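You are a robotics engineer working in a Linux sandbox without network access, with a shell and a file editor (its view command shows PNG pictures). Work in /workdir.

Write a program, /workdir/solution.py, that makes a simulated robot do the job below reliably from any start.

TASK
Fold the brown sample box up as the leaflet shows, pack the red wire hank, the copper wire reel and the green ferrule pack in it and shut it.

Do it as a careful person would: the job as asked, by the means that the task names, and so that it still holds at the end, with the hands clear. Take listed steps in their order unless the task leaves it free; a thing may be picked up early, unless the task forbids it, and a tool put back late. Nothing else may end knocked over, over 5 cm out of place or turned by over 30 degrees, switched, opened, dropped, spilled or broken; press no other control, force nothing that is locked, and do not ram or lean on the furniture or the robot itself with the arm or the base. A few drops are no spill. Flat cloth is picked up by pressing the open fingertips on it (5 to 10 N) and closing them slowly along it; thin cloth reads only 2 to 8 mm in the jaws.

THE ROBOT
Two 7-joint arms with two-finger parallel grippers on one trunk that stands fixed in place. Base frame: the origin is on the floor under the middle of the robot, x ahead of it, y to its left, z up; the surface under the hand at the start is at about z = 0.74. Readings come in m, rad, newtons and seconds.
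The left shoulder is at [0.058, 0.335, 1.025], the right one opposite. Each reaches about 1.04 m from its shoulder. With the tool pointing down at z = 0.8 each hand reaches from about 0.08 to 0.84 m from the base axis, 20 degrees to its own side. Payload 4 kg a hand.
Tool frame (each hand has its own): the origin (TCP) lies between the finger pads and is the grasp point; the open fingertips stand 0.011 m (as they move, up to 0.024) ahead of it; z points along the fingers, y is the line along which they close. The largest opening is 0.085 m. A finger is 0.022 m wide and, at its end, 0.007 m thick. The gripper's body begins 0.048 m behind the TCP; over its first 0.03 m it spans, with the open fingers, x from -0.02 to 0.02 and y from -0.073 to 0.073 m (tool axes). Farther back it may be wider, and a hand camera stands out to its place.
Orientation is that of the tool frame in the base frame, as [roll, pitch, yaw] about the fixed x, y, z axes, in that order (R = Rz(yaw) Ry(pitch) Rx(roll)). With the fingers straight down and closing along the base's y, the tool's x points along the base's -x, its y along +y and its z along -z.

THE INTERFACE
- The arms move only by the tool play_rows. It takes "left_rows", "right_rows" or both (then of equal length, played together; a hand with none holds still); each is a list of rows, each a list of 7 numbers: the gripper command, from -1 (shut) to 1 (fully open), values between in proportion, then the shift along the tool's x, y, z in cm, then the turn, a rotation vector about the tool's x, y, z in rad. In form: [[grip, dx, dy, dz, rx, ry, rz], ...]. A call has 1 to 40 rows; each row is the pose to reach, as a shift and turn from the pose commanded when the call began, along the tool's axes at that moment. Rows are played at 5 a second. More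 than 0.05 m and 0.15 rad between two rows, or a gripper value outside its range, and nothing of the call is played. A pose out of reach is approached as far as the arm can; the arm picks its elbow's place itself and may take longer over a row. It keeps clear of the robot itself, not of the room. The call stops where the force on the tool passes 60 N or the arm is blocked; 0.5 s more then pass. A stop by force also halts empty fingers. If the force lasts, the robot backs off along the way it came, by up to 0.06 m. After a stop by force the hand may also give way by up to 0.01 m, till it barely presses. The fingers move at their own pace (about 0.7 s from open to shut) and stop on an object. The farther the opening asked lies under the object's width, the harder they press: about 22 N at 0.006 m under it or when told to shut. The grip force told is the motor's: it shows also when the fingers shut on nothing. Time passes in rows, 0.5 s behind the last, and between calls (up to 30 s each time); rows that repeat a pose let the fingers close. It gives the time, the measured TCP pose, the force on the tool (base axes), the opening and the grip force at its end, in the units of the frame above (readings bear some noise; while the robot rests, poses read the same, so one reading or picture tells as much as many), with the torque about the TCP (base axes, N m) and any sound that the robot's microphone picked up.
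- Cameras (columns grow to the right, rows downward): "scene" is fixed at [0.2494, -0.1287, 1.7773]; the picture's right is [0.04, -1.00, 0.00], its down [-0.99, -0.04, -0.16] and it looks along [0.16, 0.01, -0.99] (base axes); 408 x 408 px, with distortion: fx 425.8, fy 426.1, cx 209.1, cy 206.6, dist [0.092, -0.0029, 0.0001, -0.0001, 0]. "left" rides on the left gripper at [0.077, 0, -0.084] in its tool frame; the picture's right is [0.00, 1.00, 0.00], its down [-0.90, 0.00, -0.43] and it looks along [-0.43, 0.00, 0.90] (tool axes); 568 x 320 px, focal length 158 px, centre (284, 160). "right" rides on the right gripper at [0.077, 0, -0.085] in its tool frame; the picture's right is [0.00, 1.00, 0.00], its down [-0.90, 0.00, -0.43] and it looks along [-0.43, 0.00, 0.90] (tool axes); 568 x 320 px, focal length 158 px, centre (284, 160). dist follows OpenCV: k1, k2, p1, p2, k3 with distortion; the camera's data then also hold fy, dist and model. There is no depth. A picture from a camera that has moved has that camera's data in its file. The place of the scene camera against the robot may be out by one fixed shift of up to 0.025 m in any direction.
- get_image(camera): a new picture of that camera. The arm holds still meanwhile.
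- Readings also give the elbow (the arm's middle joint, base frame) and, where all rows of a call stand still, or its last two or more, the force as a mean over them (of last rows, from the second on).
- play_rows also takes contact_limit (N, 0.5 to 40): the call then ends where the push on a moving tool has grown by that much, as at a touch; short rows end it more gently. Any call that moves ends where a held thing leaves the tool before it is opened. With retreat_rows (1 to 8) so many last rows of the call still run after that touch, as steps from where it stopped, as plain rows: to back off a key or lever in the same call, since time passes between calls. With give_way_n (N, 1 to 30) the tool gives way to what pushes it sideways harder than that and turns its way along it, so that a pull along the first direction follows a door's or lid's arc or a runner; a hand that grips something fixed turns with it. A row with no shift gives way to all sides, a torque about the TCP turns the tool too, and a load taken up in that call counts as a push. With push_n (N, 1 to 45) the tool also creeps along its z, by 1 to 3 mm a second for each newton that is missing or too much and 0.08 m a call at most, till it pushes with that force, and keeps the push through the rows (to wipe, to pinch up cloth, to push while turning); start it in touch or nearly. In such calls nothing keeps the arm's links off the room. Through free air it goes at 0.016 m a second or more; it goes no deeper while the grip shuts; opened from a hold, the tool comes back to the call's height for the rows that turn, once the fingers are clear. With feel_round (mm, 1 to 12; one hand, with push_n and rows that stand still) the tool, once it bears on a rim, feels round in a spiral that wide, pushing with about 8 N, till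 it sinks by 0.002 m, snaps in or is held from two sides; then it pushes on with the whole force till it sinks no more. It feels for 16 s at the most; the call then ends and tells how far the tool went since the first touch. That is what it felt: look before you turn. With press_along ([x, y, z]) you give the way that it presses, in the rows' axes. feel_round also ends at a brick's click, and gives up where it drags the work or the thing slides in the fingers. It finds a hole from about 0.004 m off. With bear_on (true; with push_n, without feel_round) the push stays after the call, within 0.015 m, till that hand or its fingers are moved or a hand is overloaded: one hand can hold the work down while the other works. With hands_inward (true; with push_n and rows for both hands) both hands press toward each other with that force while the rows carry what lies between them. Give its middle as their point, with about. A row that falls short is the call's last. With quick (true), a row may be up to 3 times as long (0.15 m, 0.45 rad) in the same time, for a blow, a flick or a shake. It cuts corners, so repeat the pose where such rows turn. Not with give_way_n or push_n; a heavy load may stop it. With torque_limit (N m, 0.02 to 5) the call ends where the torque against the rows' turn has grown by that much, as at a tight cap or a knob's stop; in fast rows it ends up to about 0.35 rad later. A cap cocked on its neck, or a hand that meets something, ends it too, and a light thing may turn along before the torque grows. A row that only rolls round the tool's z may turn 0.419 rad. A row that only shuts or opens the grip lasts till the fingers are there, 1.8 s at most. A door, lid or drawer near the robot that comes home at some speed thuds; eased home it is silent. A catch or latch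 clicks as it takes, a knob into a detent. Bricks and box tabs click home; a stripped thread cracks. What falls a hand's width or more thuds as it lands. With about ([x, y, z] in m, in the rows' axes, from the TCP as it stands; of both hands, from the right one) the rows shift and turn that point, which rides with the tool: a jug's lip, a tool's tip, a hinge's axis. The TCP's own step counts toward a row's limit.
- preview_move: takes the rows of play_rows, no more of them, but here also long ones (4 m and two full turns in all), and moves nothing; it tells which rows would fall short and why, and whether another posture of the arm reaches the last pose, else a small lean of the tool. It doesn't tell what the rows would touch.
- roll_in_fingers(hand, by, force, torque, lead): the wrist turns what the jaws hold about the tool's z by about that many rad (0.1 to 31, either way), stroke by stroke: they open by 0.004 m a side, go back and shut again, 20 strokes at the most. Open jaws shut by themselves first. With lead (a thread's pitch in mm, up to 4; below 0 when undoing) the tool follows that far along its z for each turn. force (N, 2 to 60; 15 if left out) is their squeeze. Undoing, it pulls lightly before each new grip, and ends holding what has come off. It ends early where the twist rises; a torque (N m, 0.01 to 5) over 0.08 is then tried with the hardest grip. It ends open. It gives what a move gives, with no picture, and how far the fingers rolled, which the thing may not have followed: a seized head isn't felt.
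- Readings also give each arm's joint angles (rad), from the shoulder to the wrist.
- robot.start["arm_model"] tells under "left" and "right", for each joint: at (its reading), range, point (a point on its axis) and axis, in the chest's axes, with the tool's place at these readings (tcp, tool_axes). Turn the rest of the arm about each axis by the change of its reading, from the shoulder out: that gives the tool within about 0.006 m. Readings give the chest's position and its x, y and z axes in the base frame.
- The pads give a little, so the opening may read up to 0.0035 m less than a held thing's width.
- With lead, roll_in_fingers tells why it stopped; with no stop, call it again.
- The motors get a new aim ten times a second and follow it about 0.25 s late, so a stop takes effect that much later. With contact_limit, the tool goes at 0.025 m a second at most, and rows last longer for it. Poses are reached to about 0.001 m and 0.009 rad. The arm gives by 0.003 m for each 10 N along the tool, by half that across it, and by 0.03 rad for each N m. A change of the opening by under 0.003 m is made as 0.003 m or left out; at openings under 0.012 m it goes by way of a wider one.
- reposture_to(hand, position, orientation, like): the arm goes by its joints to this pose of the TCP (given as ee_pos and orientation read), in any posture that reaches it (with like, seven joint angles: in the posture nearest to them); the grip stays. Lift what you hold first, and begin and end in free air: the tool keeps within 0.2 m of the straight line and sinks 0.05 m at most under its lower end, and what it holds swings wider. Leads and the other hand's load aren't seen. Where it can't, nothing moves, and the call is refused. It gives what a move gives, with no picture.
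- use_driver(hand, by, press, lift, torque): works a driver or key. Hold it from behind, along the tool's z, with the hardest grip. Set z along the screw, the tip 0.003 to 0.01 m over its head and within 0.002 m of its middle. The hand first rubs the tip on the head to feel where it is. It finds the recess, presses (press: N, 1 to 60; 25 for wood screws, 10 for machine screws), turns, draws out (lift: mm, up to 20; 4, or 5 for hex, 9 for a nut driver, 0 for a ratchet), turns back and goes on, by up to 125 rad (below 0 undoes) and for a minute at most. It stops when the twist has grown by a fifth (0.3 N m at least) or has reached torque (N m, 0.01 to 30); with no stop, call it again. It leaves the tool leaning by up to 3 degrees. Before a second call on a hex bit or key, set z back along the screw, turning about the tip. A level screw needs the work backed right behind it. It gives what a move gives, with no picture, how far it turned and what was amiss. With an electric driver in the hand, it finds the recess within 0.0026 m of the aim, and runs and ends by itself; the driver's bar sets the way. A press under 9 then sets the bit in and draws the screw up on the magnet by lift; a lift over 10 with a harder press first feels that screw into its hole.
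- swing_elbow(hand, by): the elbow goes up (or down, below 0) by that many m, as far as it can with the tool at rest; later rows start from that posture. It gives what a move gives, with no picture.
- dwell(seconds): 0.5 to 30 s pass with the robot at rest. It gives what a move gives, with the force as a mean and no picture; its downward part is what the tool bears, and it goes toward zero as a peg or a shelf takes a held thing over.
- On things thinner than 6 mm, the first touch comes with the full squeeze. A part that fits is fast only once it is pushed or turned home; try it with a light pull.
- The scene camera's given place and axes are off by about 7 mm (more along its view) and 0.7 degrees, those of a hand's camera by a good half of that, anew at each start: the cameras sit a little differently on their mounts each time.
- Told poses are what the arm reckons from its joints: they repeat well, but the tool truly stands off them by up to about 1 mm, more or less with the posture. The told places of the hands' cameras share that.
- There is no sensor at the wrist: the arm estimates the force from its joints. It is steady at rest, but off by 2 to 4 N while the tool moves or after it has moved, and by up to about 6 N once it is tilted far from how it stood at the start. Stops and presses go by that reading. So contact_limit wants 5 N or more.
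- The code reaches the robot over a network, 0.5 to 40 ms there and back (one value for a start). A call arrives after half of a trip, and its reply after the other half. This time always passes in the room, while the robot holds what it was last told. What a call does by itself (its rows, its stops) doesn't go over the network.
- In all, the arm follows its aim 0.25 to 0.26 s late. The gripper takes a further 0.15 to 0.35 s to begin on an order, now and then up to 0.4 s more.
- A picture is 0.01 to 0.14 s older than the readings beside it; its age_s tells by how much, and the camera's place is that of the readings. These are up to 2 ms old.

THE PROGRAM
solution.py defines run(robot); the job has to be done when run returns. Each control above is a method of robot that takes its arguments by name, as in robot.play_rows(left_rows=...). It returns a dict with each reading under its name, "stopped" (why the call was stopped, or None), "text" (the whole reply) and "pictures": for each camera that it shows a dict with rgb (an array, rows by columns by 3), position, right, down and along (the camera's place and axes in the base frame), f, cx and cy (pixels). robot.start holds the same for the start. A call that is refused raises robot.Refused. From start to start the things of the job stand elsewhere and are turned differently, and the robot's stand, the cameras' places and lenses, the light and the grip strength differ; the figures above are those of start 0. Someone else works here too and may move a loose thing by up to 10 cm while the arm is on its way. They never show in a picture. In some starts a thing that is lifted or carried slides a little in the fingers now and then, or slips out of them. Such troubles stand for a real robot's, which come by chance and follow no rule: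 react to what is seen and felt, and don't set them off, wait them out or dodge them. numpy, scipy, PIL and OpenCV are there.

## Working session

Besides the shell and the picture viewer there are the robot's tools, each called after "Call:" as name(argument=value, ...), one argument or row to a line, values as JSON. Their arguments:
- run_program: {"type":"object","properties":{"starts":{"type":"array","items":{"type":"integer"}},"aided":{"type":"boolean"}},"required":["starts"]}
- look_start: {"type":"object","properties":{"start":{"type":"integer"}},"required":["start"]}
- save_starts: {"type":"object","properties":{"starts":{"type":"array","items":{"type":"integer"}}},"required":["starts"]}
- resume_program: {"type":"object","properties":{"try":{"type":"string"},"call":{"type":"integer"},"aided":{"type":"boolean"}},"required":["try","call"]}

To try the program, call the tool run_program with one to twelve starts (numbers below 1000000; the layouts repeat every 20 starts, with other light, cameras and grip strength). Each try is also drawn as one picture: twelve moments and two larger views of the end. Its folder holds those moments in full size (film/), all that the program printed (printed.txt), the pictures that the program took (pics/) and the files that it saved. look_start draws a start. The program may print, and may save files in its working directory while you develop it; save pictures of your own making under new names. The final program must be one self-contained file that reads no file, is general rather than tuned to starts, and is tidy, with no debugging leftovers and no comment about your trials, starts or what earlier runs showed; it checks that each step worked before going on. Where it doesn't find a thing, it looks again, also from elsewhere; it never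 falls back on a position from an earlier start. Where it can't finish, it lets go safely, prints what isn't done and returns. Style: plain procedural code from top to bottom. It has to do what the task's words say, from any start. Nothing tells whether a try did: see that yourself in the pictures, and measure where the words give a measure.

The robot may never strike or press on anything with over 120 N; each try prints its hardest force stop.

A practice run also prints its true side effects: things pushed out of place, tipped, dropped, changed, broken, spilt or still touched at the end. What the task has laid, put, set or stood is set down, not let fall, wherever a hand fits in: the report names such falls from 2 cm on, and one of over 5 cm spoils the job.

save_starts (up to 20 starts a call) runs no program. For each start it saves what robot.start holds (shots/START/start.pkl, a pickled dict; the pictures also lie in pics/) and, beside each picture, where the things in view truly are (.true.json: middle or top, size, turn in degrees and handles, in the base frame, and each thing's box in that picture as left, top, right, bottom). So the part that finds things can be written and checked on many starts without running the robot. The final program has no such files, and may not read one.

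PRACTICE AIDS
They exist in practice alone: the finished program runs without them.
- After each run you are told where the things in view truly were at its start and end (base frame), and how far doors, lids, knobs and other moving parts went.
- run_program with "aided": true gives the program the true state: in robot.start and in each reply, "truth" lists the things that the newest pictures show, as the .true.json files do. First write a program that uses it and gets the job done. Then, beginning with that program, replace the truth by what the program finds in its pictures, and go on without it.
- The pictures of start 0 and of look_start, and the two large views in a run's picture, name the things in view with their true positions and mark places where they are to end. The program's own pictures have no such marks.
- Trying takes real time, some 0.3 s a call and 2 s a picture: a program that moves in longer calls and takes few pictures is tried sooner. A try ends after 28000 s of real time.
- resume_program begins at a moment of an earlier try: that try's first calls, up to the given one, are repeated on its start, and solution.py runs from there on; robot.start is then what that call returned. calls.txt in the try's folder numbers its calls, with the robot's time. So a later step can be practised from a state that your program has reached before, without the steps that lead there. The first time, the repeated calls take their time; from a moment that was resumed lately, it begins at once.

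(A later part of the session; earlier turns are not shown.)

```bash
cd /workdir; cat src/a_head.py src/b_move.py
```

```text
"""Fold the sample box, pack the hank, the reel and the ferrule pack in it, and shut it.

Lengths are in mm, angles in degrees and forces in N. The box frame lies on the table under the
middle of the box's floor: u runs across the box, v from the front wall toward the lid, z up.
A pose is (TCP position, tool axes, opening) in the base frame.
"""
import itertools
from types import SimpleNamespace

import cv2
import numpy as np
from scipy import ndimage
from scipy.optimize import least_squares
from scipy.spatial.transform import Rotation

LEFT, RIGHT = "left", "right"
HANDS = (LEFT, RIGHT)
SHOULDER = {LEFT: (58, 335), RIGHT: (58, -335)}
TABLE = 740.0
CARD = 3.0
OPEN = 85.0
TRIES = 5
UP = np.array([0.0, 0.0, 1.0])
FRONT, BACK, FAR = (0, -1), (0, 1), (-1, 0)

HANK, REEL, PACK = "red wire hank", "copper wire reel", "green ferrule pack"
SIZE = {HANK: (103, 39, 18), REEL: (52, 52, 20), PACK: (60, 40, 20)}
RADIUS = {HANK: 54, REEL: 26, PACK: 36}
BERTH = {HANK: (0, 44), REEL: (36, -19), PACK: (-32, -22)}

CELL = 4.0
MAP_X, MAP_Y = np.arange(100, 950, CELL), np.arange(-800, 700, CELL)

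S = SimpleNamespace()


class Trouble(Exception):
    """An attempt went wrong and may be made again."""


class Unfinished(Exception):
    """The job cannot be finished."""


def sin(angle):
    return np.sin(np.radians(angle))


def cos(angle):
    return np.cos(np.radians(angle))


def wrap(angle, middle=0.0, period=360.0):
    return (angle - middle + period / 2) % period - period / 2 + middle


def rotation(vector):
    return cv2.Rodrigues(np.array(vector, float))[0]


def about(axis, angle):
    return rotation(np.radians(angle) * np.array(axis, float))


# ---------------------------------------------------------------- the shape of the box

def mirrored(half):
    return half + [(-u, v) for u, v in half[::-1]]


def blank():
    """The panels of the flat blank: parent, a point on the hinge, outward direction, outline."""
    panels = {
        "floor": (None, (0, 0), BACK, mirrored([(81.5, -88.2), (81.5, 84.9)])),
        "front": ("floor", (0, -88.2), FRONT, mirrored([(83, -141.4), (83, -88.2)])),
        "top": ("front", (0, -141.4), FRONT, mirrored([(79.5, -148.1), (79.5, -141.4)])),
        "inner": ("top", (0, -148.1), FRONT, mirrored(
            [(26, -199.3), (28, -202.5), (58, -202.5), (60, -199.3), (75.5, -199.3), (78, -148.1)])),
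        "back": ("floor", (0, 84.9), BACK, mirrored([(81.5, 84.9), (81.5, 137.8)])),
        "lid": ("back", (0, 137.8), BACK, mirrored([(77, 137.8), (77, 301.1)])),
        "flap": ("lid", (0, 301.1), BACK, mirrored([(72, 301.1), (60, 346.1)])),
    }
    side = [(81.5, -84.9), (134.7, -84.9), (134.7, 81.5), (81.5, 81.5)]
    ear = [(84.2, 0), (133.2, 0), (133.2, 39.8), (123.2, 59.8), (84.2, 59.8)]
    wing = [(77, 143.5), (86, 146), (95, 151.5), (104, 160.5), (113, 174), (122, 192), (122, 276), (77, 293.5)]
    for s in (1, -1):
        panels["side", s] = ("floor", (s * 81.5, 0), (s, 0), [(s * u, v) for u, v in side])
        panels["wing", s] = ("lid", (s * 77, 0), (s, 0), [(s * u, v) for u, v in wing])
        for e, end in ((-1, -84.9), (1, 81.5)):
            panels["ear", s, e] = (("side", s), (0, end), (0, e), [(s * u, end + e * v) for u, v in ear])
    return panels


PANELS = blank()
OUTER_HINGES = {("side", 1), ("side", -1), ("wing", 1), ("wing", -1), "back", "lid"}


def corner_points():
    """Panel numbers and flat places of the corners of both faces of all panels."""
    rows = [(i, *corner, z) for i, panel in enumerate(PANELS.values()) for z in (0, CARD) for corner in panel[3]]
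    rows = np.array(rows, float)
    return rows[:, 0].astype(int), rows[:, 1:]


def rim_points(spacing=5):
    """Panel numbers, flat places and directions of points along the edges of all panels."""
    rows = []
    for i, (_, _, _, outline) in enumerate(PANELS.values()):
        for a, b in zip(np.array(outline), np.roll(outline, -1, axis=0)):
            length = np.linalg.norm(b - a)
            count = int(length / spacing)
            for k, z in itertools.product(range(count), (0, CARD)):
                rows.append((i, *(a + (b - a) * (k + 0.5) / count), z, *((b - a) / length), 0))
    rows = np.array(rows)
    return rows[:, 0].astype(int), rows[:, 1:4], rows[:, 4:]


CORNERS, RIM = corner_points(), rim_points()


def folded(box, panel, points):
    """Where points of the flat blank are in the base frame, at the box's place and hinge angles."""
    placed = {None: (about(UP, box["yaw"]), np.array([box["x"], box["y"], TABLE]))}
    for name, (parent, point, out, _) in PANELS.items():
        axes, shift = placed[parent]
        bend = about((out[1], -out[0], 0), box.get(name, 0))
        hinge = np.array([*point, CARD / 2])
        placed[name] = (axes @ bend, shift + axes @ (hinge - bend @ hinge))
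    axes = np.array([placed[name][0] for name in PANELS])[panel]
    shift = np.array([placed[name][1] for name in PANELS])[panel]
    return np.einsum("nij,nj->ni", axes, points) + shift


def silhouette(box, to_pixels, shape):
    """A mask of the box under a mapping from the base frame to (column, row)."""
    mask = np.zeros(shape, np.uint8)
    pixels = np.round(to_pixels(folded(box, *CORNERS)).clip(-9000, 9000)).astype("i4")
    for i in range(len(PANELS)):
        cv2.fillConvexPoly(mask, cv2.convexHull(pixels[CORNERS[0] == i]), 1)
    return mask


def raised(hinge):
    return S.box.get(hinge, 0) > 15


def box_axes():
    return about(UP, S.box["yaw"])


def from_box(point):
    return box_axes() @ np.array(point, float) + [S.box["x"], S.box["y"], TABLE]


def to_box(point):
    return (np.array(point, float) - [S.box["x"], S.box["y"], TABLE]) @ box_axes()


# ---------------------------------------------------------------- moving the hands

DOWNWARD = np.diag([1.0, -1.0, -1.0])
MIDDLE_YAW = {LEFT: -30.0, RIGHT: 30.0}


def tip_length(opening):
    """How far the fingertips stand ahead of the TCP."""
    return np.sqrt(57.5 ** 2 - (opening / 2 - 5.7) ** 2) - 33


def tool(toward, lean, camera):
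    """Axes of a downward tool that leans toward one level direction and has its camera toward another."""
    yaw = np.degrees(np.arctan2(camera[1], camera[0]))
    return about((-toward[1], toward[0], 0), lean) @ about(UP, yaw) @ DOWNWARD


def over_table(x, y, height, yaw, opening):
    """The pose of an upright tool with its fingertips at a height over the table."""
    return np.array([x, y, TABLE + height + tip_length(opening)]), about(UP, yaw) @ DOWNWARD, opening


def at(point, axes, opening=0.0):
    """The pose with the middle of the fingertips at a point of the box frame."""
    axes = box_axes() @ axes
    return from_box(point) - axes[:, 2] * tip_length(opening), axes, opening


def finger_at(point, axes, opening, finger):
    """The pose with the inner edge of one fingertip (+1: the one at the tool's +y) at a point."""
    return at(np.array(point, float) - finger * axes[:, 1] * opening / 2, axes, opening)


def shifted(hand, by):
    position, axes, opening = S.aim[hand]
    return position + box_axes() @ np.array(by, float), axes, opening


def gripping(hand, opening):
    return (*S.aim[hand][:2], opening)


def width(hand):
    return 1000 * S.reply[hand + "_gripper_width"]


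def measured(hand):
    axes = Rotation.from_euler("xyz", S.reply[hand + "_orientation"]).as_matrix()
    return 1000 * np.array(S.reply[hand + "_ee_pos"]), axes, width(hand)


def tip_of(pose):
    return to_box(pose[0] + pose[1][:, 2] * tip_length(pose[2]))


def tip(hand):
    return tip_of(measured(hand))


def force(hand):
    return np.array(S.reply[hand + "_contact_force"]) @ box_axes()


def call(control, **arguments):
    try:
        S.reply = getattr(S.robot, control)(**arguments)
    except S.robot.Refused as refusal:
        raise Trouble(f"{control} was refused: {refusal}")
    for line in S.reply["text"].splitlines():
        if line.startswith("heard"):
            S.clicks += line.count("click")


def wait(seconds):
    call("dwell", seconds=seconds)


def adopt_pose(hand):
    S.aim[hand] = (*measured(hand)[:2], S.aim[hand][2])


def lean_and_yaw(hand, axes):
    """The tool's lean as a rotation vector, and its yaw within the wrist's range."""
    pivot = np.cross(-UP, axes[:, 2])
    size = np.linalg.norm(pivot)
    lean = pivot * np.arctan2(size, -axes[2, 2]) / max(size, 1e-12)
    x = rotation(-lean) @ axes[:, 0]
    return lean, wrap(np.degrees(np.arctan2(x[1], x[0])), MIDDLE_YAW[hand])


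def between(hand, a, b, t):
    (lean_a, yaw_a), (lean_b, yaw_b) = lean_and_yaw(hand, a[1]), lean_and_yaw(hand, b[1])
    axes = rotation(lean_a + (lean_b - lean_a) * t) @ about(UP, yaw_a + (yaw_b - yaw_a) * t) @ DOWNWARD
    return a[0] + (b[0] - a[0]) * t, axes, a[2] + (b[2] - a[2]) * t


def turn_size(hand, a, b):
    """An upper bound, in rad, of the turn from one pose to another."""
    (lean_a, yaw_a), (lean_b, yaw_b) = lean_and_yaw(hand, a[1]), lean_and_yaw(hand, b[1])
    lean, yaw = np.linalg.norm(lean_b - lean_a), abs(np.radians(yaw_b - yaw_a))
    return np.hypot(lean, yaw) + 0.3 * min(lean, yaw)


def row(start, pose):
    shift = (pose[0] - start[0]) @ start[1] / 10
    turn = Rotation.from_matrix(start[1].T @ pose[1]).as_rotvec()
    return [float(value) for value in (np.clip(2 * pose[2] / OPEN - 1, -1, 1), *shift, *turn)]


def subdivide(paths, step):
    """Cut the hands' paths into equally many short pieces."""
    count = max(len(path) for path in paths.values())
    paths = {hand: [S.aim[hand]] + path + path[-1:] * (count - len(path)) for hand, path in paths.items()}
    pieces = {hand: [] for hand in paths}
    for i in range(count):
        parts = 1
        for hand, path in paths.items():
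            distance = np.linalg.norm(path[i + 1][0] - path[i][0])
            parts = max(parts, int(np.ceil(max(distance / step, turn_size(hand, path[i], path[i + 1]) / 0.14))))
        for hand, path in paths.items():
            pieces[hand] += [between(hand, path[i], path[i + 1], (k + 1) / parts) for k in range(parts)]
    return pieces


def move_both(paths, step=40, touch=None, roughly=False):
    """Take the hands through their poses together, at most step mm a row.

    With touch, the move ends where the push grows by that much, and True is returned. With
    roughly, a pose may be out of reach. Any other stop raises Trouble.
    """
    pieces = subdivide({hand: path if isinstance(path, list) else [path] for hand, path in paths.items()}, step)
    options = {"contact_limit": touch} if touch else {}
    while all(pieces.values()):
        count = 40
        for hand, poses in pieces.items():
            turns = np.cumsum([turn_size(hand, a, b) for a, b in zip([S.aim[hand]] + poses, poses)])
            count = min(count, max(1, int((turns < 2.6).sum())))
        rows = {hand + "_rows": [row(S.aim[hand], pose) for pose in poses[:count]] for hand, poses in pieces.items()}
        call("play_rows", **rows, **options)
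        for hand, poses in pieces.items():
            S.aim[hand], pieces[hand] = poses[count - 1], poses[count:]
        if S.reply["stopped"]:
            for hand in HANDS:
                adopt_pose(hand)
            if touch and "as was asked" in S.reply["text"]:
                return True
            raise Trouble(S.reply["stopped"])
        for hand in pieces:
            if f"{hand} hand out of reach" in S.reply["text"]:
                miss = np.linalg.norm(measured(hand)[0] - S.aim[hand][0])
                if miss > 2:
                    adopt_pose(hand)
                if miss > 6 and not roughly:
                    raise Trouble(f"the {hand} hand cannot reach")
    return False


def move(hand, path, **options):
    return move_both({hand: path}, **options)


def approach(paths):
    """Move slowly through what should be free air."""
    if move_both(paths, step=10, touch=15):
        raise Trouble("something is in the way of the fingers")


def press(hand, place, axes, push, height=CARD):
    """Set the shut fingers on a surface of that height and bear on it."""
    approach({hand: at((*place, height + 12), axes)})
    unloaded = force(hand)
    lowest_corner = abs(axes[2, 0]) * 11 + abs(axes[2, 1]) * 6.5
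    move(hand, at((*place, height + lowest_corner - 1), axes), step=6)
    for share in (0.45, 0.8, 1, 1):
        missing = share * push * UP - (force(hand) - unloaded)
        move(hand, [shifted(hand, -0.5 * missing)] * 2)


def lift(hand, by):
    """Take the load off a hand and raise it."""
    position, axes, _ = measured(hand)
    move(hand, [(position + UP * z, axes, S.aim[hand][2]) for z in (3, by)])
    if np.linalg.norm(measured(hand)[0] - S.aim[hand][0]) > 2.5:
        adopt_pose(hand)


def rise(height):
    """Raise both hands straight up until their fingertips are at least that high."""
    paths = {hand: shifted(hand, UP * max(0, height - tip_of(S.aim[hand])[2])) for hand in HANDS}
    if min(tip_of(S.aim[hand])[2] for hand in HANDS) < height - 5:
        move_both(paths, roughly=True)


def take_posture():
    """Bring both arms into a posture with the elbows up and the cameras ahead."""
    for hand, y in ((LEFT, 0.2), (RIGHT, -0.27)):
        call("reposture_to", hand=hand, position=[0.42, y, 1.03], orientation=[np.pi, 0, 0],
             like=[0.35, 0.25, 0, 1.7, 0, 1.2, -0.35])
        adopt_pose(hand)


def back_off():
    """Set down or let go of what the hands hold, and draw them back along their fingers."""
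    for hand in HANDS:
        try:
            if S.aim[hand][2] == 0 and width(hand) > 10:
                move(hand, shifted(hand, UP * (2 - tip(hand)[2])), step=5, touch=6)
            if S.aim[hand][2] == 0 and width(hand) > 1.5:
                move(hand, [gripping(hand, min(OPEN, width(hand) + 14))] * 3)
            position, axes, opening = S.aim[hand]
            move(hand, (position - 60 * axes[:, 2], axes, opening), step=10, roughly=True)
            adopt_pose(hand)
        except Trouble as trouble:
            print(f"While drawing back: {trouble}")
```

```bash
cd /workdir; cat src/c_see.py src/d_carry.py
```

```text
# ---------------------------------------------------------------- pictures

def take_picture(hand):
    """A hand's picture, with measures of how far each pixel is card (warm) or table (blue)."""
    call("get_image", camera=hand)
    picture = dict(S.reply["pictures"][hand], hand=hand)
    red, _, blue = np.moveaxis(picture["rgb"].astype("f4"), 2, 0)
    picture["contrast"] = red - blue
    picture["warmth"] = (red - blue) / (red + blue + 20)
    picture["card"] = np.clip(picture["warmth"] / 0.15, -1, 1)
    return picture


def pictures_from(poses):
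    move_both(poses, roughly=True)
    for hand in poses:
        if np.linalg.norm(measured(hand)[0] - S.aim[hand][0]) > 2.5:
            adopt_pose(hand)
    return [take_picture(hand) for hand in poses]


def camera(picture):
    """The place and axes of a picture's camera, corrected for how it sits on its mount."""
    axes = np.array([picture["right"], picture["down"], picture["along"]]).T
    mount = S.mount[picture["hand"]]
    return 1000 * np.array(picture["position"]) + axes @ mount[:3], axes @ rotation(np.radians(mount[3:]))


def project(picture, points):
    eye, axes = camera(picture)
    seen = (points - eye) @ axes
    return seen[..., :2] / np.maximum(seen[..., 2:], 10) * picture["f"] + [picture["cx"] - 0.5, picture["cy"] - 0.5]


def sample(image, pixels):
    pixels = pixels.astype("f4")
    return cv2.remap(image, pixels[..., 0], pixels[..., 1], cv2.INTER_LINEAR, borderValue=0)


def from_above(picture, image, height=0.0, xs=MAP_X, ys=MAP_Y):
    """An image as a map of a level plane, with rows along x and columns along y."""
    x, y = np.meshgrid(xs, ys, indexing="ij")
    return sample(image, project(picture, np.dstack([x, y, np.full_like(x, TABLE + height)])))


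def to_cells(points):
    return (points[..., 1::-1] - [MAP_Y[0], MAP_X[0]]) / CELL


def disc(radius):
    size = 2 * int(round(radius)) + 1
    return cv2.getStructuringElement(cv2.MORPH_ELLIPSE, (size, size))


def distance_from(x, y):
    return np.hypot(MAP_X[:, None] - x, MAP_Y[None, :] - y)


# ---------------------------------------------------------------- finding the box

def search_box(pictures, yaws, within):
    """Find the box coarsely, by laying its silhouette over maps of the pictures."""
    maps = [from_above(picture, picture["card"]) for picture in pictures]
    allowed = distance_from(S.box["x"], S.box["y"]) <= within
    found = []
    for yaw in yaws:
        box, score = dict(S.box, yaw=yaw), 0
        for picture, seen in zip(pictures, maps):
            eye = camera(picture)[0]

            def on_table(points):
                foot = eye + (points - eye) * (TABLE - eye[2]) / np.minimum(points[:, 2:] - eye[2], -10)
                return (foot[:, 1::-1] - [box["y"], box["x"]]) / CELL + 110

            inside = silhouette(box, on_table, (221, 221))
            ring = cv2.dilate(inside, disc(25 / CELL)) - inside
            pattern = inside / inside.sum() - ring / ring.sum()
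            score = score + cv2.filter2D(seen, -1, pattern, borderType=cv2.BORDER_CONSTANT)
        i, j = np.unravel_index(np.argmax(np.where(allowed, score, -np.inf)), score.shape)
        found.append((score[i, j], MAP_X[i], MAP_Y[j], yaw))
    S.box.update(zip(("x", "y", "yaw"), max(found)[1:]))


def search_angles(pictures, choices, expected_box):
    """Take the hinge angles, out of the choices, at which the box covers most card and least table."""
    expected = np.array([expected_box.get(hinge, 0) for hinge in choices], float)

    def score(angles):
        box = {**S.box, **dict(zip(choices, angles))}
        covered = sum(p["card"][silhouette(box, lambda points: project(p, points), p["card"].shape) > 0].sum()
                      for p in pictures)
        return covered - np.abs(angles - expected).sum()

    S.box.update(zip(choices, max([expected, *itertools.product(*choices.values())], key=score)))


def match_outline(picture, reach):
    """Pair points of the box's outline with edges between card and table, up to reach pixels away."""
    panel, points, along = RIM
    pixels = project(picture, folded(S.box, panel, points))
    tangent = project(picture, folded(S.box, panel, points + along)) - pixels
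    length = np.linalg.norm(tangent, axis=1)
    normal = tangent[:, ::-1] * [1, -1] / (length[:, None] + 1e-9)
    rows, columns = picture["card"].shape
    mask = 255 * silhouette(S.box, lambda p: 3 * project(picture, p) + 1, (3 * rows, 3 * columns))

    def covered(offset):
        return sample(mask, 3 * (pixels + normal * offset)[None] + 1)[0] > 127

    ahead, behind = covered(0.6), covered(-0.6)
    normal[ahead] *= -1
    keep = (ahead != behind) & ~covered(3) & (length > 0.1)
    keep &= (pixels > 3).all(axis=1) & (pixels < [columns - 4, rows - 4]).all(axis=1)
    if not keep.any():
        return None
    panel, points, pixels, normal = panel[keep], points[keep], pixels[keep], normal[keep]
    offsets = np.arange(-reach - 2, reach + 2.1, 0.5)
    lines = pixels[:, None] + normal[:, None] * offsets[:, None]
    warmth, contrast = sample(picture["warmth"], lines), sample(picture["contrast"], lines)
    edge = (contrast[:, 4:-5] > 0) & (contrast[:, 5:-4] <= 0) & (warmth[:, :-9] > 0.1) & (warmth[:, 9:] < -0.25)
    hit = edge.any(axis=1)
    i, j = np.arange(len(hit)), np.argmin(np.where(edge, np.abs(offsets[4:-5]), 99), axis=1) + 4
    offset = offsets[j] + 0.5 * contrast[i, j] / np.maximum(contrast[i, j] - contrast[i, j + 1], 1e-6)
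    missed = ~hit & ((warmth < -0.25).all(axis=1) | (warmth > 0.15).all(axis=1))
    return SimpleNamespace(picture=picture, panel=panel[hit], points=points[hit], normal=normal[hit],
                           pixels=(pixels + normal * offset[:, None])[hit], missed=missed.sum())


def fit_box(pictures, reaches, hinges=(), calibrate=False):
    """Fit the box's place, with some hinges or the cameras' mounts, to its outline. Tell the share that fits."""
    keys = ["x", "y", "yaw"] + [name for name in PANELS if name in S.box and name in hinges]
    start = np.array([S.box[key] for key in keys], float)
    values = np.r_[start, S.mount[LEFT], S.mount[RIGHT], S.edge_bias] if calibrate else start

    def misfit(values, matches):
        S.box.update(zip(keys, values))
        if calibrate:
            S.mount, S.edge_bias = {LEFT: values[-13:-7], RIGHT: values[-7:-1]}, values[-1]
        errors = [((project(m.picture, folded(S.box, m.panel, m.points)) - m.pixels) * m.normal).sum(axis=1)
                  for m in matches]
        pull = np.r_[np.full(3, 0.01), np.full(len(keys) - 3, 0.1)] * (values[:len(keys)] - start)
        return np.r_[np.concatenate(errors) - S.edge_bias, pull, 0.05 * values[len(keys):]]

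    for reach in reaches:
        matches = [m for m in (match_outline(picture, reach) for picture in pictures) if m]
        hits = sum(len(m.panel) for m in matches)
        if hits < 40:
            return 0.0
        values = least_squares(misfit, values, args=(matches,), loss="soft_l1", f_scale=max(0.4, reach / 6),
                               max_nfev=12).x
        close = (np.abs(misfit(values, matches)[:hits]) < 1.2).sum()
    return close / (hits + sum(m.missed for m in matches))


def look_at_box(hinges=()):
    """Look at the box from both ends and bring its place and its hinge angles up to date.

    hinges: groups of hinges that may have changed, each with the angles to try.
    """
    height = 290 if raised("back") else 190
    rise(height - 60)
    expected = dict(S.box)
    for higher, aside in ((0, 0), (70, 0), (40, -60), (40, 60)):
        S.box = dict(expected)
        pictures = pictures_from({LEFT: at((aside, -100, height + higher), tool(FRONT, 0, FRONT), OPEN),
                                  RIGHT: at((aside, 200, height + higher), tool(BACK, 0, BACK), OPEN)})
        for searches in (0, 2):
            S.box = dict(expected)
            for _ in range(searches):
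                search_box(pictures, expected["yaw"] + np.arange(-45, 46, 3), within=180)
            for reaches in ((10, 6, 3), (6, 3, 2)):
                for choices in hinges:
                    search_angles(pictures, choices, expected)
                share = fit_box(pictures, reaches, OUTER_HINGES.union(*hinges))
            if share > 0.8:
                note_things(pictures)
                return pictures
    S.box = expected
    raise Trouble("the box is not to be made out")


# ---------------------------------------------------------------- finding the table and the things

def overview():
    """Pictures of the whole working part of the table."""
    rise(230)
    pictures = []
    for x, lean in ((480, 0), (450, 24)):
        axes = tool(FAR, lean, (1, 0))
        pictures += pictures_from({hand: (np.array([x, y, TABLE + 320]), axes, OPEN)
                                   for hand, y in ((LEFT, 170), (RIGHT, -250))})
    return pictures


def footprint(box):
    return silhouette(box, to_cells, (len(MAP_X), len(MAP_Y)))


def map_table(pictures):
    """Map the table's top, and on it the room that is bare or holds only the things of the job."""
    blue = sum(from_above(p, (p["warmth"] < -0.25).astype("f4")) for p in pictures)
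    other = sum(from_above(p, ((p["warmth"] > -0.25) & (p["rgb"].max(axis=2) > 90)).astype("f4")) for p in pictures)
    bare = cv2.morphologyEx((blue > other).astype("u1"), cv2.MORPH_CLOSE, disc(1))
    labels, count = ndimage.label(cv2.morphologyEx(bare, cv2.MORPH_OPEN, disc(24 / CELL)))
    large = np.flatnonzero(np.bincount(labels.ravel())[1:] * CELL ** 2 > 200 ** 2) + 1
    if not len(large):
        raise Trouble("the table is not to be made out")
    top = np.zeros_like(bare)
    cv2.fillConvexPoly(top, cv2.convexHull(cv2.findNonZero(np.isin(labels, large).astype("u1"))), 1)
    taken = (top & ~bare & ~cv2.dilate(footprint(S.box), disc(12 / CELL)) & 1).astype("u1")
    labels, count = ndimage.label(cv2.morphologyEx(taken, cv2.MORPH_OPEN, disc(2)))
    large = np.flatnonzero(np.bincount(labels.ravel())[1:] * CELL ** 2 > 130 ** 2) + 1
    S.room = (top > 0) & ~np.isin(labels, large)


def find_block(name, rgb, usable, grain):
    """The middle, as (row, column), and the direction of the hank or the pack on a map."""
    red, green, blue = np.moveaxis(rgb, 2, 0)
    if name == HANK:
        colour = (red - np.maximum(green, blue)) / (red + green + 20) > 0.28
    else:
        colour = (green - np.maximum(red, blue)) / (green + np.maximum(red, blue) + 20) > 0.06
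    colour = cv2.morphologyEx((colour & usable).astype("u1"), cv2.MORPH_OPEN, disc(2 / grain))
    labels, count = ndimage.label(cv2.dilate(colour, disc((22 if name == HANK else 8) / grain)))
    if not count:
        return None
    largest = np.argmax(np.bincount(labels[colour > 0]))
    cells = np.argwhere((labels == largest) & (colour > 0))
    middle, sides, yaw = cv2.minAreaRect(cells.astype("f4"))
    length, breadth = SIZE[name][:2]
    if not (0.85 * length < grain * max(sides) < length + 28 and 15 < grain * min(sides) < breadth + 28):
        return None
    return middle, yaw if sides[0] > sides[1] else yaw + 90


def find_reel(rgb, usable, grain):
    """The middle of the reel's pale round top on a map."""
    pale = np.minimum(rgb[..., 0], rgb[..., 1])

    def around(radius, angle):
        shift = np.array([[1, 0, radius * cos(angle) / grain], [0, 1, radius * sin(angle) / grain]])
        return cv2.warpAffine(pale, shift, pale.shape[::-1])

    rim, beyond = (np.array([around(radius, angle) for angle in range(0, 360, 30)]) for radius in (22, 31))
    score = np.where(usable & (rim.min(axis=0) > 110), np.sort(rim - beyond, axis=0)[1], 0)
    if score.max() < 30:
        return None
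    labels, _ = ndimage.label(score > 0.6 * score.max())
    return ndimage.center_of_mass(score, labels, labels.flat[np.argmax(score)]), 0.0


def find_thing(name, picture, near=None):
    """A thing's (x, y, yaw) from one picture, or None. With near, it is sought finely about that place."""
    if near is None:
        grain, xs, ys = 2.0, np.arange(MAP_X[0], MAP_X[-1], 2.0), np.arange(MAP_Y[0], MAP_Y[-1], 2.0)
    else:
        grain, xs, ys = 1.0, near[0] + np.arange(-170.0, 170), near[1] + np.arange(-170.0, 170)
    height = SIZE[name][2] * (1 if name == REEL else 0.6)
    rgb = from_above(picture, picture["rgb"].astype("f4"), height, xs, ys)
    usable = sample(S.room.astype("f4"), to_cells(np.dstack(np.meshgrid(xs, ys, indexing="ij")))) > 0
    found = find_reel(rgb, usable, grain) if name == REEL else find_block(name, rgb, usable, grain)
    return found and (xs[0] + grain * found[0][0], ys[0] + grain * found[0][1], found[1])


def note_things(pictures):
    """Note where the pictures show the things, trusting the steepest view most. Tell which were seen."""
    seen = set()
    for name in SIZE:
        views = []
        for picture in pictures:
            place = find_thing(name, picture)
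            if place:
                eye = camera(picture)[0]
                views.append((np.hypot(*(eye[:2] - place[:2])) / (eye[2] - TABLE), place))
        if views and min(views)[0] < 1.3:
            S.things[name] = min(views)[1]
            seen.add(name)
    return seen


def survey():
    """Find the blank, calibrate both hand cameras on it, and map the table."""
    S.box, S.things = {"x": 450.0, "y": 0.0, "yaw": 180.0}, {}
    S.mount, S.edge_bias = {hand: np.zeros(6) for hand in HANDS}, 0.0
    wide = overview()
    search_box(wide, np.arange(0, 360, 4), within=600)
    if fit_box(wide, (16, 10, 6)) == 0:
        raise Trouble("the blank is not to be seen")
    x, y, _ = from_box((0, 60, 0))
    near = []
    for yaw in (90, -90):
        near += pictures_from({hand: over_table(np.clip(x, 400, 540), y + side * 160, 190, side * yaw, OPEN)
                               for hand, side in ((LEFT, 1), (RIGHT, -1))})
    if fit_box(wide + near, (16, 10, 6, 3, 2, 2), calibrate=True) < 0.8:
        raise Trouble("the pictures of the blank do not agree")
    map_table(wide + near)
    note_things(wide + near)


def seek_thing(name):
    """Search the table for a thing, from several places."""
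    if name in note_things(overview()):
        return
    for x, y in ((400, 330), (620, 330), (620, 60), (380, 60)):
        poses = {LEFT: over_table(x, y, 290, 0, OPEN), RIGHT: over_table(x, y - 500, 290, 0, OPEN)}
        if name in note_things(pictures_from(poses)):
            return
    raise Trouble(f"the {name} is not to be seen")


# ---------------------------------------------------------------- carrying the things

def hand_for(*places):
    """The hand that reaches all these places most easily; the left one where it can."""
    def strain(hand):
        distances = [np.hypot(*np.subtract(place[:2], SHOULDER[hand])) for place in places]
        return max(270 - min(distances), max(distances) - 740, 0)

    return min(HANDS, key=strain)


def clear_height():
    """The height at which fingertips, or a thing held between them, pass over the box's walls."""
    return 72 if raised(("side", 1)) else 34


def make_way_for(hand):
    """Send the other hand up and to its own side."""
    other, side = (RIGHT, -1) if hand == LEFT else (LEFT, 1)
    rise(290 if raised("back") else 150)
    move(other, over_table(400, side * 420, 290, 0, OPEN), roughly=True)


def grasp_yaw(name, hand, yaw):
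    return 0.0 if name == REEL else wrap(yaw, MIDDLE_YAW[hand], 180)


def close_look(name, hand):
    """Hover over a thing until the hand stands right above it, and give its place."""
    for _ in range(4):
        x, y, yaw = S.things[name]
        picture, = pictures_from({hand: over_table(x, y, 115, grasp_yaw(name, hand, yaw), OPEN)})
        place = find_thing(name, picture, near=(x, y))
        if place is None:
            del S.things[name]
            raise Trouble(f"the {name} is not where it was")
        S.things[name] = place
        if np.hypot(place[0] - x, place[1] - y) < 10 and abs(wrap(place[2] - yaw, 0, 180)) < 12:
            return place
    raise Trouble(f"the place of the {name} stays unclear")


def pick_up(name, hand):
    x, y, yaw = close_look(name, hand)
    yaw, breadth = grasp_yaw(name, hand, yaw), SIZE[name][1]
    inside = np.abs(to_box((x, y, 0))[:2]).max() < 82
    floor, opening = (CARD, breadth + 12) if inside else (0, breadth + 20)
    move(hand, over_table(x, y, clear_height(), yaw, opening))
    if move(hand, over_table(x, y, floor + 4, yaw, opening), step=5, touch=9) and tip(hand)[2] > floor + 9:
        raise Trouble(f"a finger came down on something beside the {name}")
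    position, axes, _ = over_table(x, y, floor + 3, yaw, breadth)
    move(hand, [(position, axes, 0)] * 4)
    if not 12 < width(hand) < breadth + 8:
        raise Trouble(f"the {name} is not in the fingers")
    return floor


def carry(name, x, y, yaw=None):
    """Pick a thing up and set it down at a place; without a yaw it stays turned as it is."""
    if name not in S.things:
        seek_thing(name)
    hand = hand_for(S.things[name], (x, y))
    make_way_for(hand)
    floor = pick_up(name, hand)
    start, axes, held = measured(hand)
    old_yaw = lean_and_yaw(hand, axes)[1]
    yaw = old_yaw if yaw is None else wrap(yaw, MIDDLE_YAW[hand], 180)

    def holding(place, height, turned):
        return (*over_table(*place, 3 + height, turned, held)[:2], 0)

    def go(path, **options):
        touched = move(hand, path, **options)
        if width(hand) < held - 8:
            del S.things[name]
            raise Trouble(f"the {name} slipped out of the fingers")
        return touched

    route = np.linspace(start[:2], (x, y), 21)
    by_box = [ndimage.map_coordinates(distance_to(footprint(S.box)), to_cells(place)[::-1, None], order=1)[0]
              < RADIUS[name] + 25 for place in route]
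    heights = np.where(ndimage.binary_dilation(by_box), clear_height(), 34)
    go([holding(start[:2], floor + 8, old_yaw), holding(start[:2], heights[0], old_yaw)], step=12)
    go([holding(place, height, turned) for place, height, turned
        in zip(route, heights, np.linspace(old_yaw, yaw, len(route)))], step=20)
    go(holding((x, y), -4, yaw), step=4, touch=7)
    position, axes, _ = measured(hand)
    S.things[name] = (x, y, yaw)
    move(hand, [(position, axes, held + 11)] * 4)
    move(hand, [(position + UP * z, axes, held + 11) for z in (30, 110)], step=15)


# ---------------------------------------------------------------- a place to work

def distance_to(mask):
    return ndimage.distance_transform_edt(mask == 0) * CELL


def choose_workplace():
    """A place for the blank, lid to the right, that both hands reach and that has room on either side."""
    def place(x):
        return {"x": x, "y": -65 + 1.5 * max(0, 430 - x), "yaw": 180.0}

    def merit(x):
        strip = S.room[:, (MAP_Y > place(x)["y"] - 320) & (MAP_Y < place(x)["y"] + 160)]
        blocked = MAP_X[~strip.all(axis=1)] - x
        spare = min(np.min(-blocked[blocked <= 0], initial=300) - 150, np.min(blocked[blocked > 0], initial=300) - 165)
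        return min(spare, 20) - 0.1 * abs(x - 430)

    S.workplace = place(max(np.arange(360.0, 580, 4), key=merit))


def way_to_workplace():
    """The box's places on its way to the workplace."""
    turn = wrap(S.workplace["yaw"] - S.box["yaw"])
    way = np.array([S.workplace["x"] - S.box["x"], S.workplace["y"] - S.box["y"], turn])
    count = int(max(np.hypot(*way[:2]) / 10, abs(turn) / 3)) + 1
    start = np.array([S.box["x"], S.box["y"], S.box["yaw"]])
    return [dict(zip(("x", "y", "yaw"), start + way * t)) for t in np.linspace(0, 1, count + 1)]


def off_workplace():
    off = np.hypot(S.workplace["x"] - S.box["x"], S.workplace["y"] - S.box["y"])
    return off > 20 or abs(wrap(S.workplace["yaw"] - S.box["yaw"])) > 6


def clear_way():
    """Set aside any thing that lies where the box will be slid or folded."""
    way = way_to_workplace()
    finger_room = [dict(place, y=place["y"] + 25) for place in (way[0], way[-1])]
    gap = distance_to(sum(footprint(place) for place in way + finger_room))
    for name in SIZE:
        if name not in S.things:
            continue
        x, y, _ = S.things[name]
        if gap.flat[np.argmin(distance_from(x, y))] > RADIUS[name] + 25:
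            continue
        spare = np.minimum(gap - 45, distance_to(~S.room) - 25)
        for other, place in S.things.items():
            if other != name:
                spare = np.minimum(spare, distance_from(*place[:2]) - RADIUS[other] - 30)
        reach = distance_from(*SHOULDER[LEFT])
        spare = np.minimum(spare - RADIUS[name], np.minimum(reach - 300, 690 - reach))
        i, j = np.unravel_index(np.argmax(50 * np.minimum(spare, 0) - distance_from(x, y)), spare.shape)
        carry(name, MAP_X[i], MAP_Y[j])
        return True
    return False


def slide_box():
    """Slide the box toward the workplace under one fingertip of each hand."""
    turn = wrap(S.workplace["yaw"] - S.box["yaw"])
    way = way_to_workplace()
    way = way[:int(len(way) * 45 / max(abs(turn), 45)) + 1]
    line = about(UP, wrap(S.workplace["yaw"] - way[-1]["yaw"]))[:2, 1]
    spots = {LEFT: -(45 if raised("front") else 110) * line, RIGHT: 102 * line}
    axes = {LEFT: tool(-line, 10, -line), RIGHT: tool(line, 10, line)}

    def poses(heights):
        return {hand: at((*spots[hand], height), axes[hand]) for hand, height in zip(HANDS, heights)}

    move_both(poses((clear_height() + 20,) * 2))
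    approach(poses((12, 12)))
    unloaded, depths = np.array([force(hand)[2] for hand in HANDS]), np.ones(2)
    for _ in range(3):
        move_both({hand: [pose] * 2 for hand, pose in poses(depths).items()}, step=6)
        depths -= 0.4 * (12 - ([force(hand)[2] for hand in HANDS] - unloaded))
    paths = {hand: [] for hand in HANDS}
    for place in way[1:]:
        S.box.update(place)
        for hand, pose in poses(depths).items():
            paths[hand].append(pose)
    move_both(paths)
    move_both(poses((10, 10)), step=6)


def prepare():
    """Do one thing that is needed before folding can go on. Tell whether there was any."""
    if raised("back"):
        return False
    if clear_way():
        return True
    if off_workplace():
        slide_box()
        return True
    return False
```

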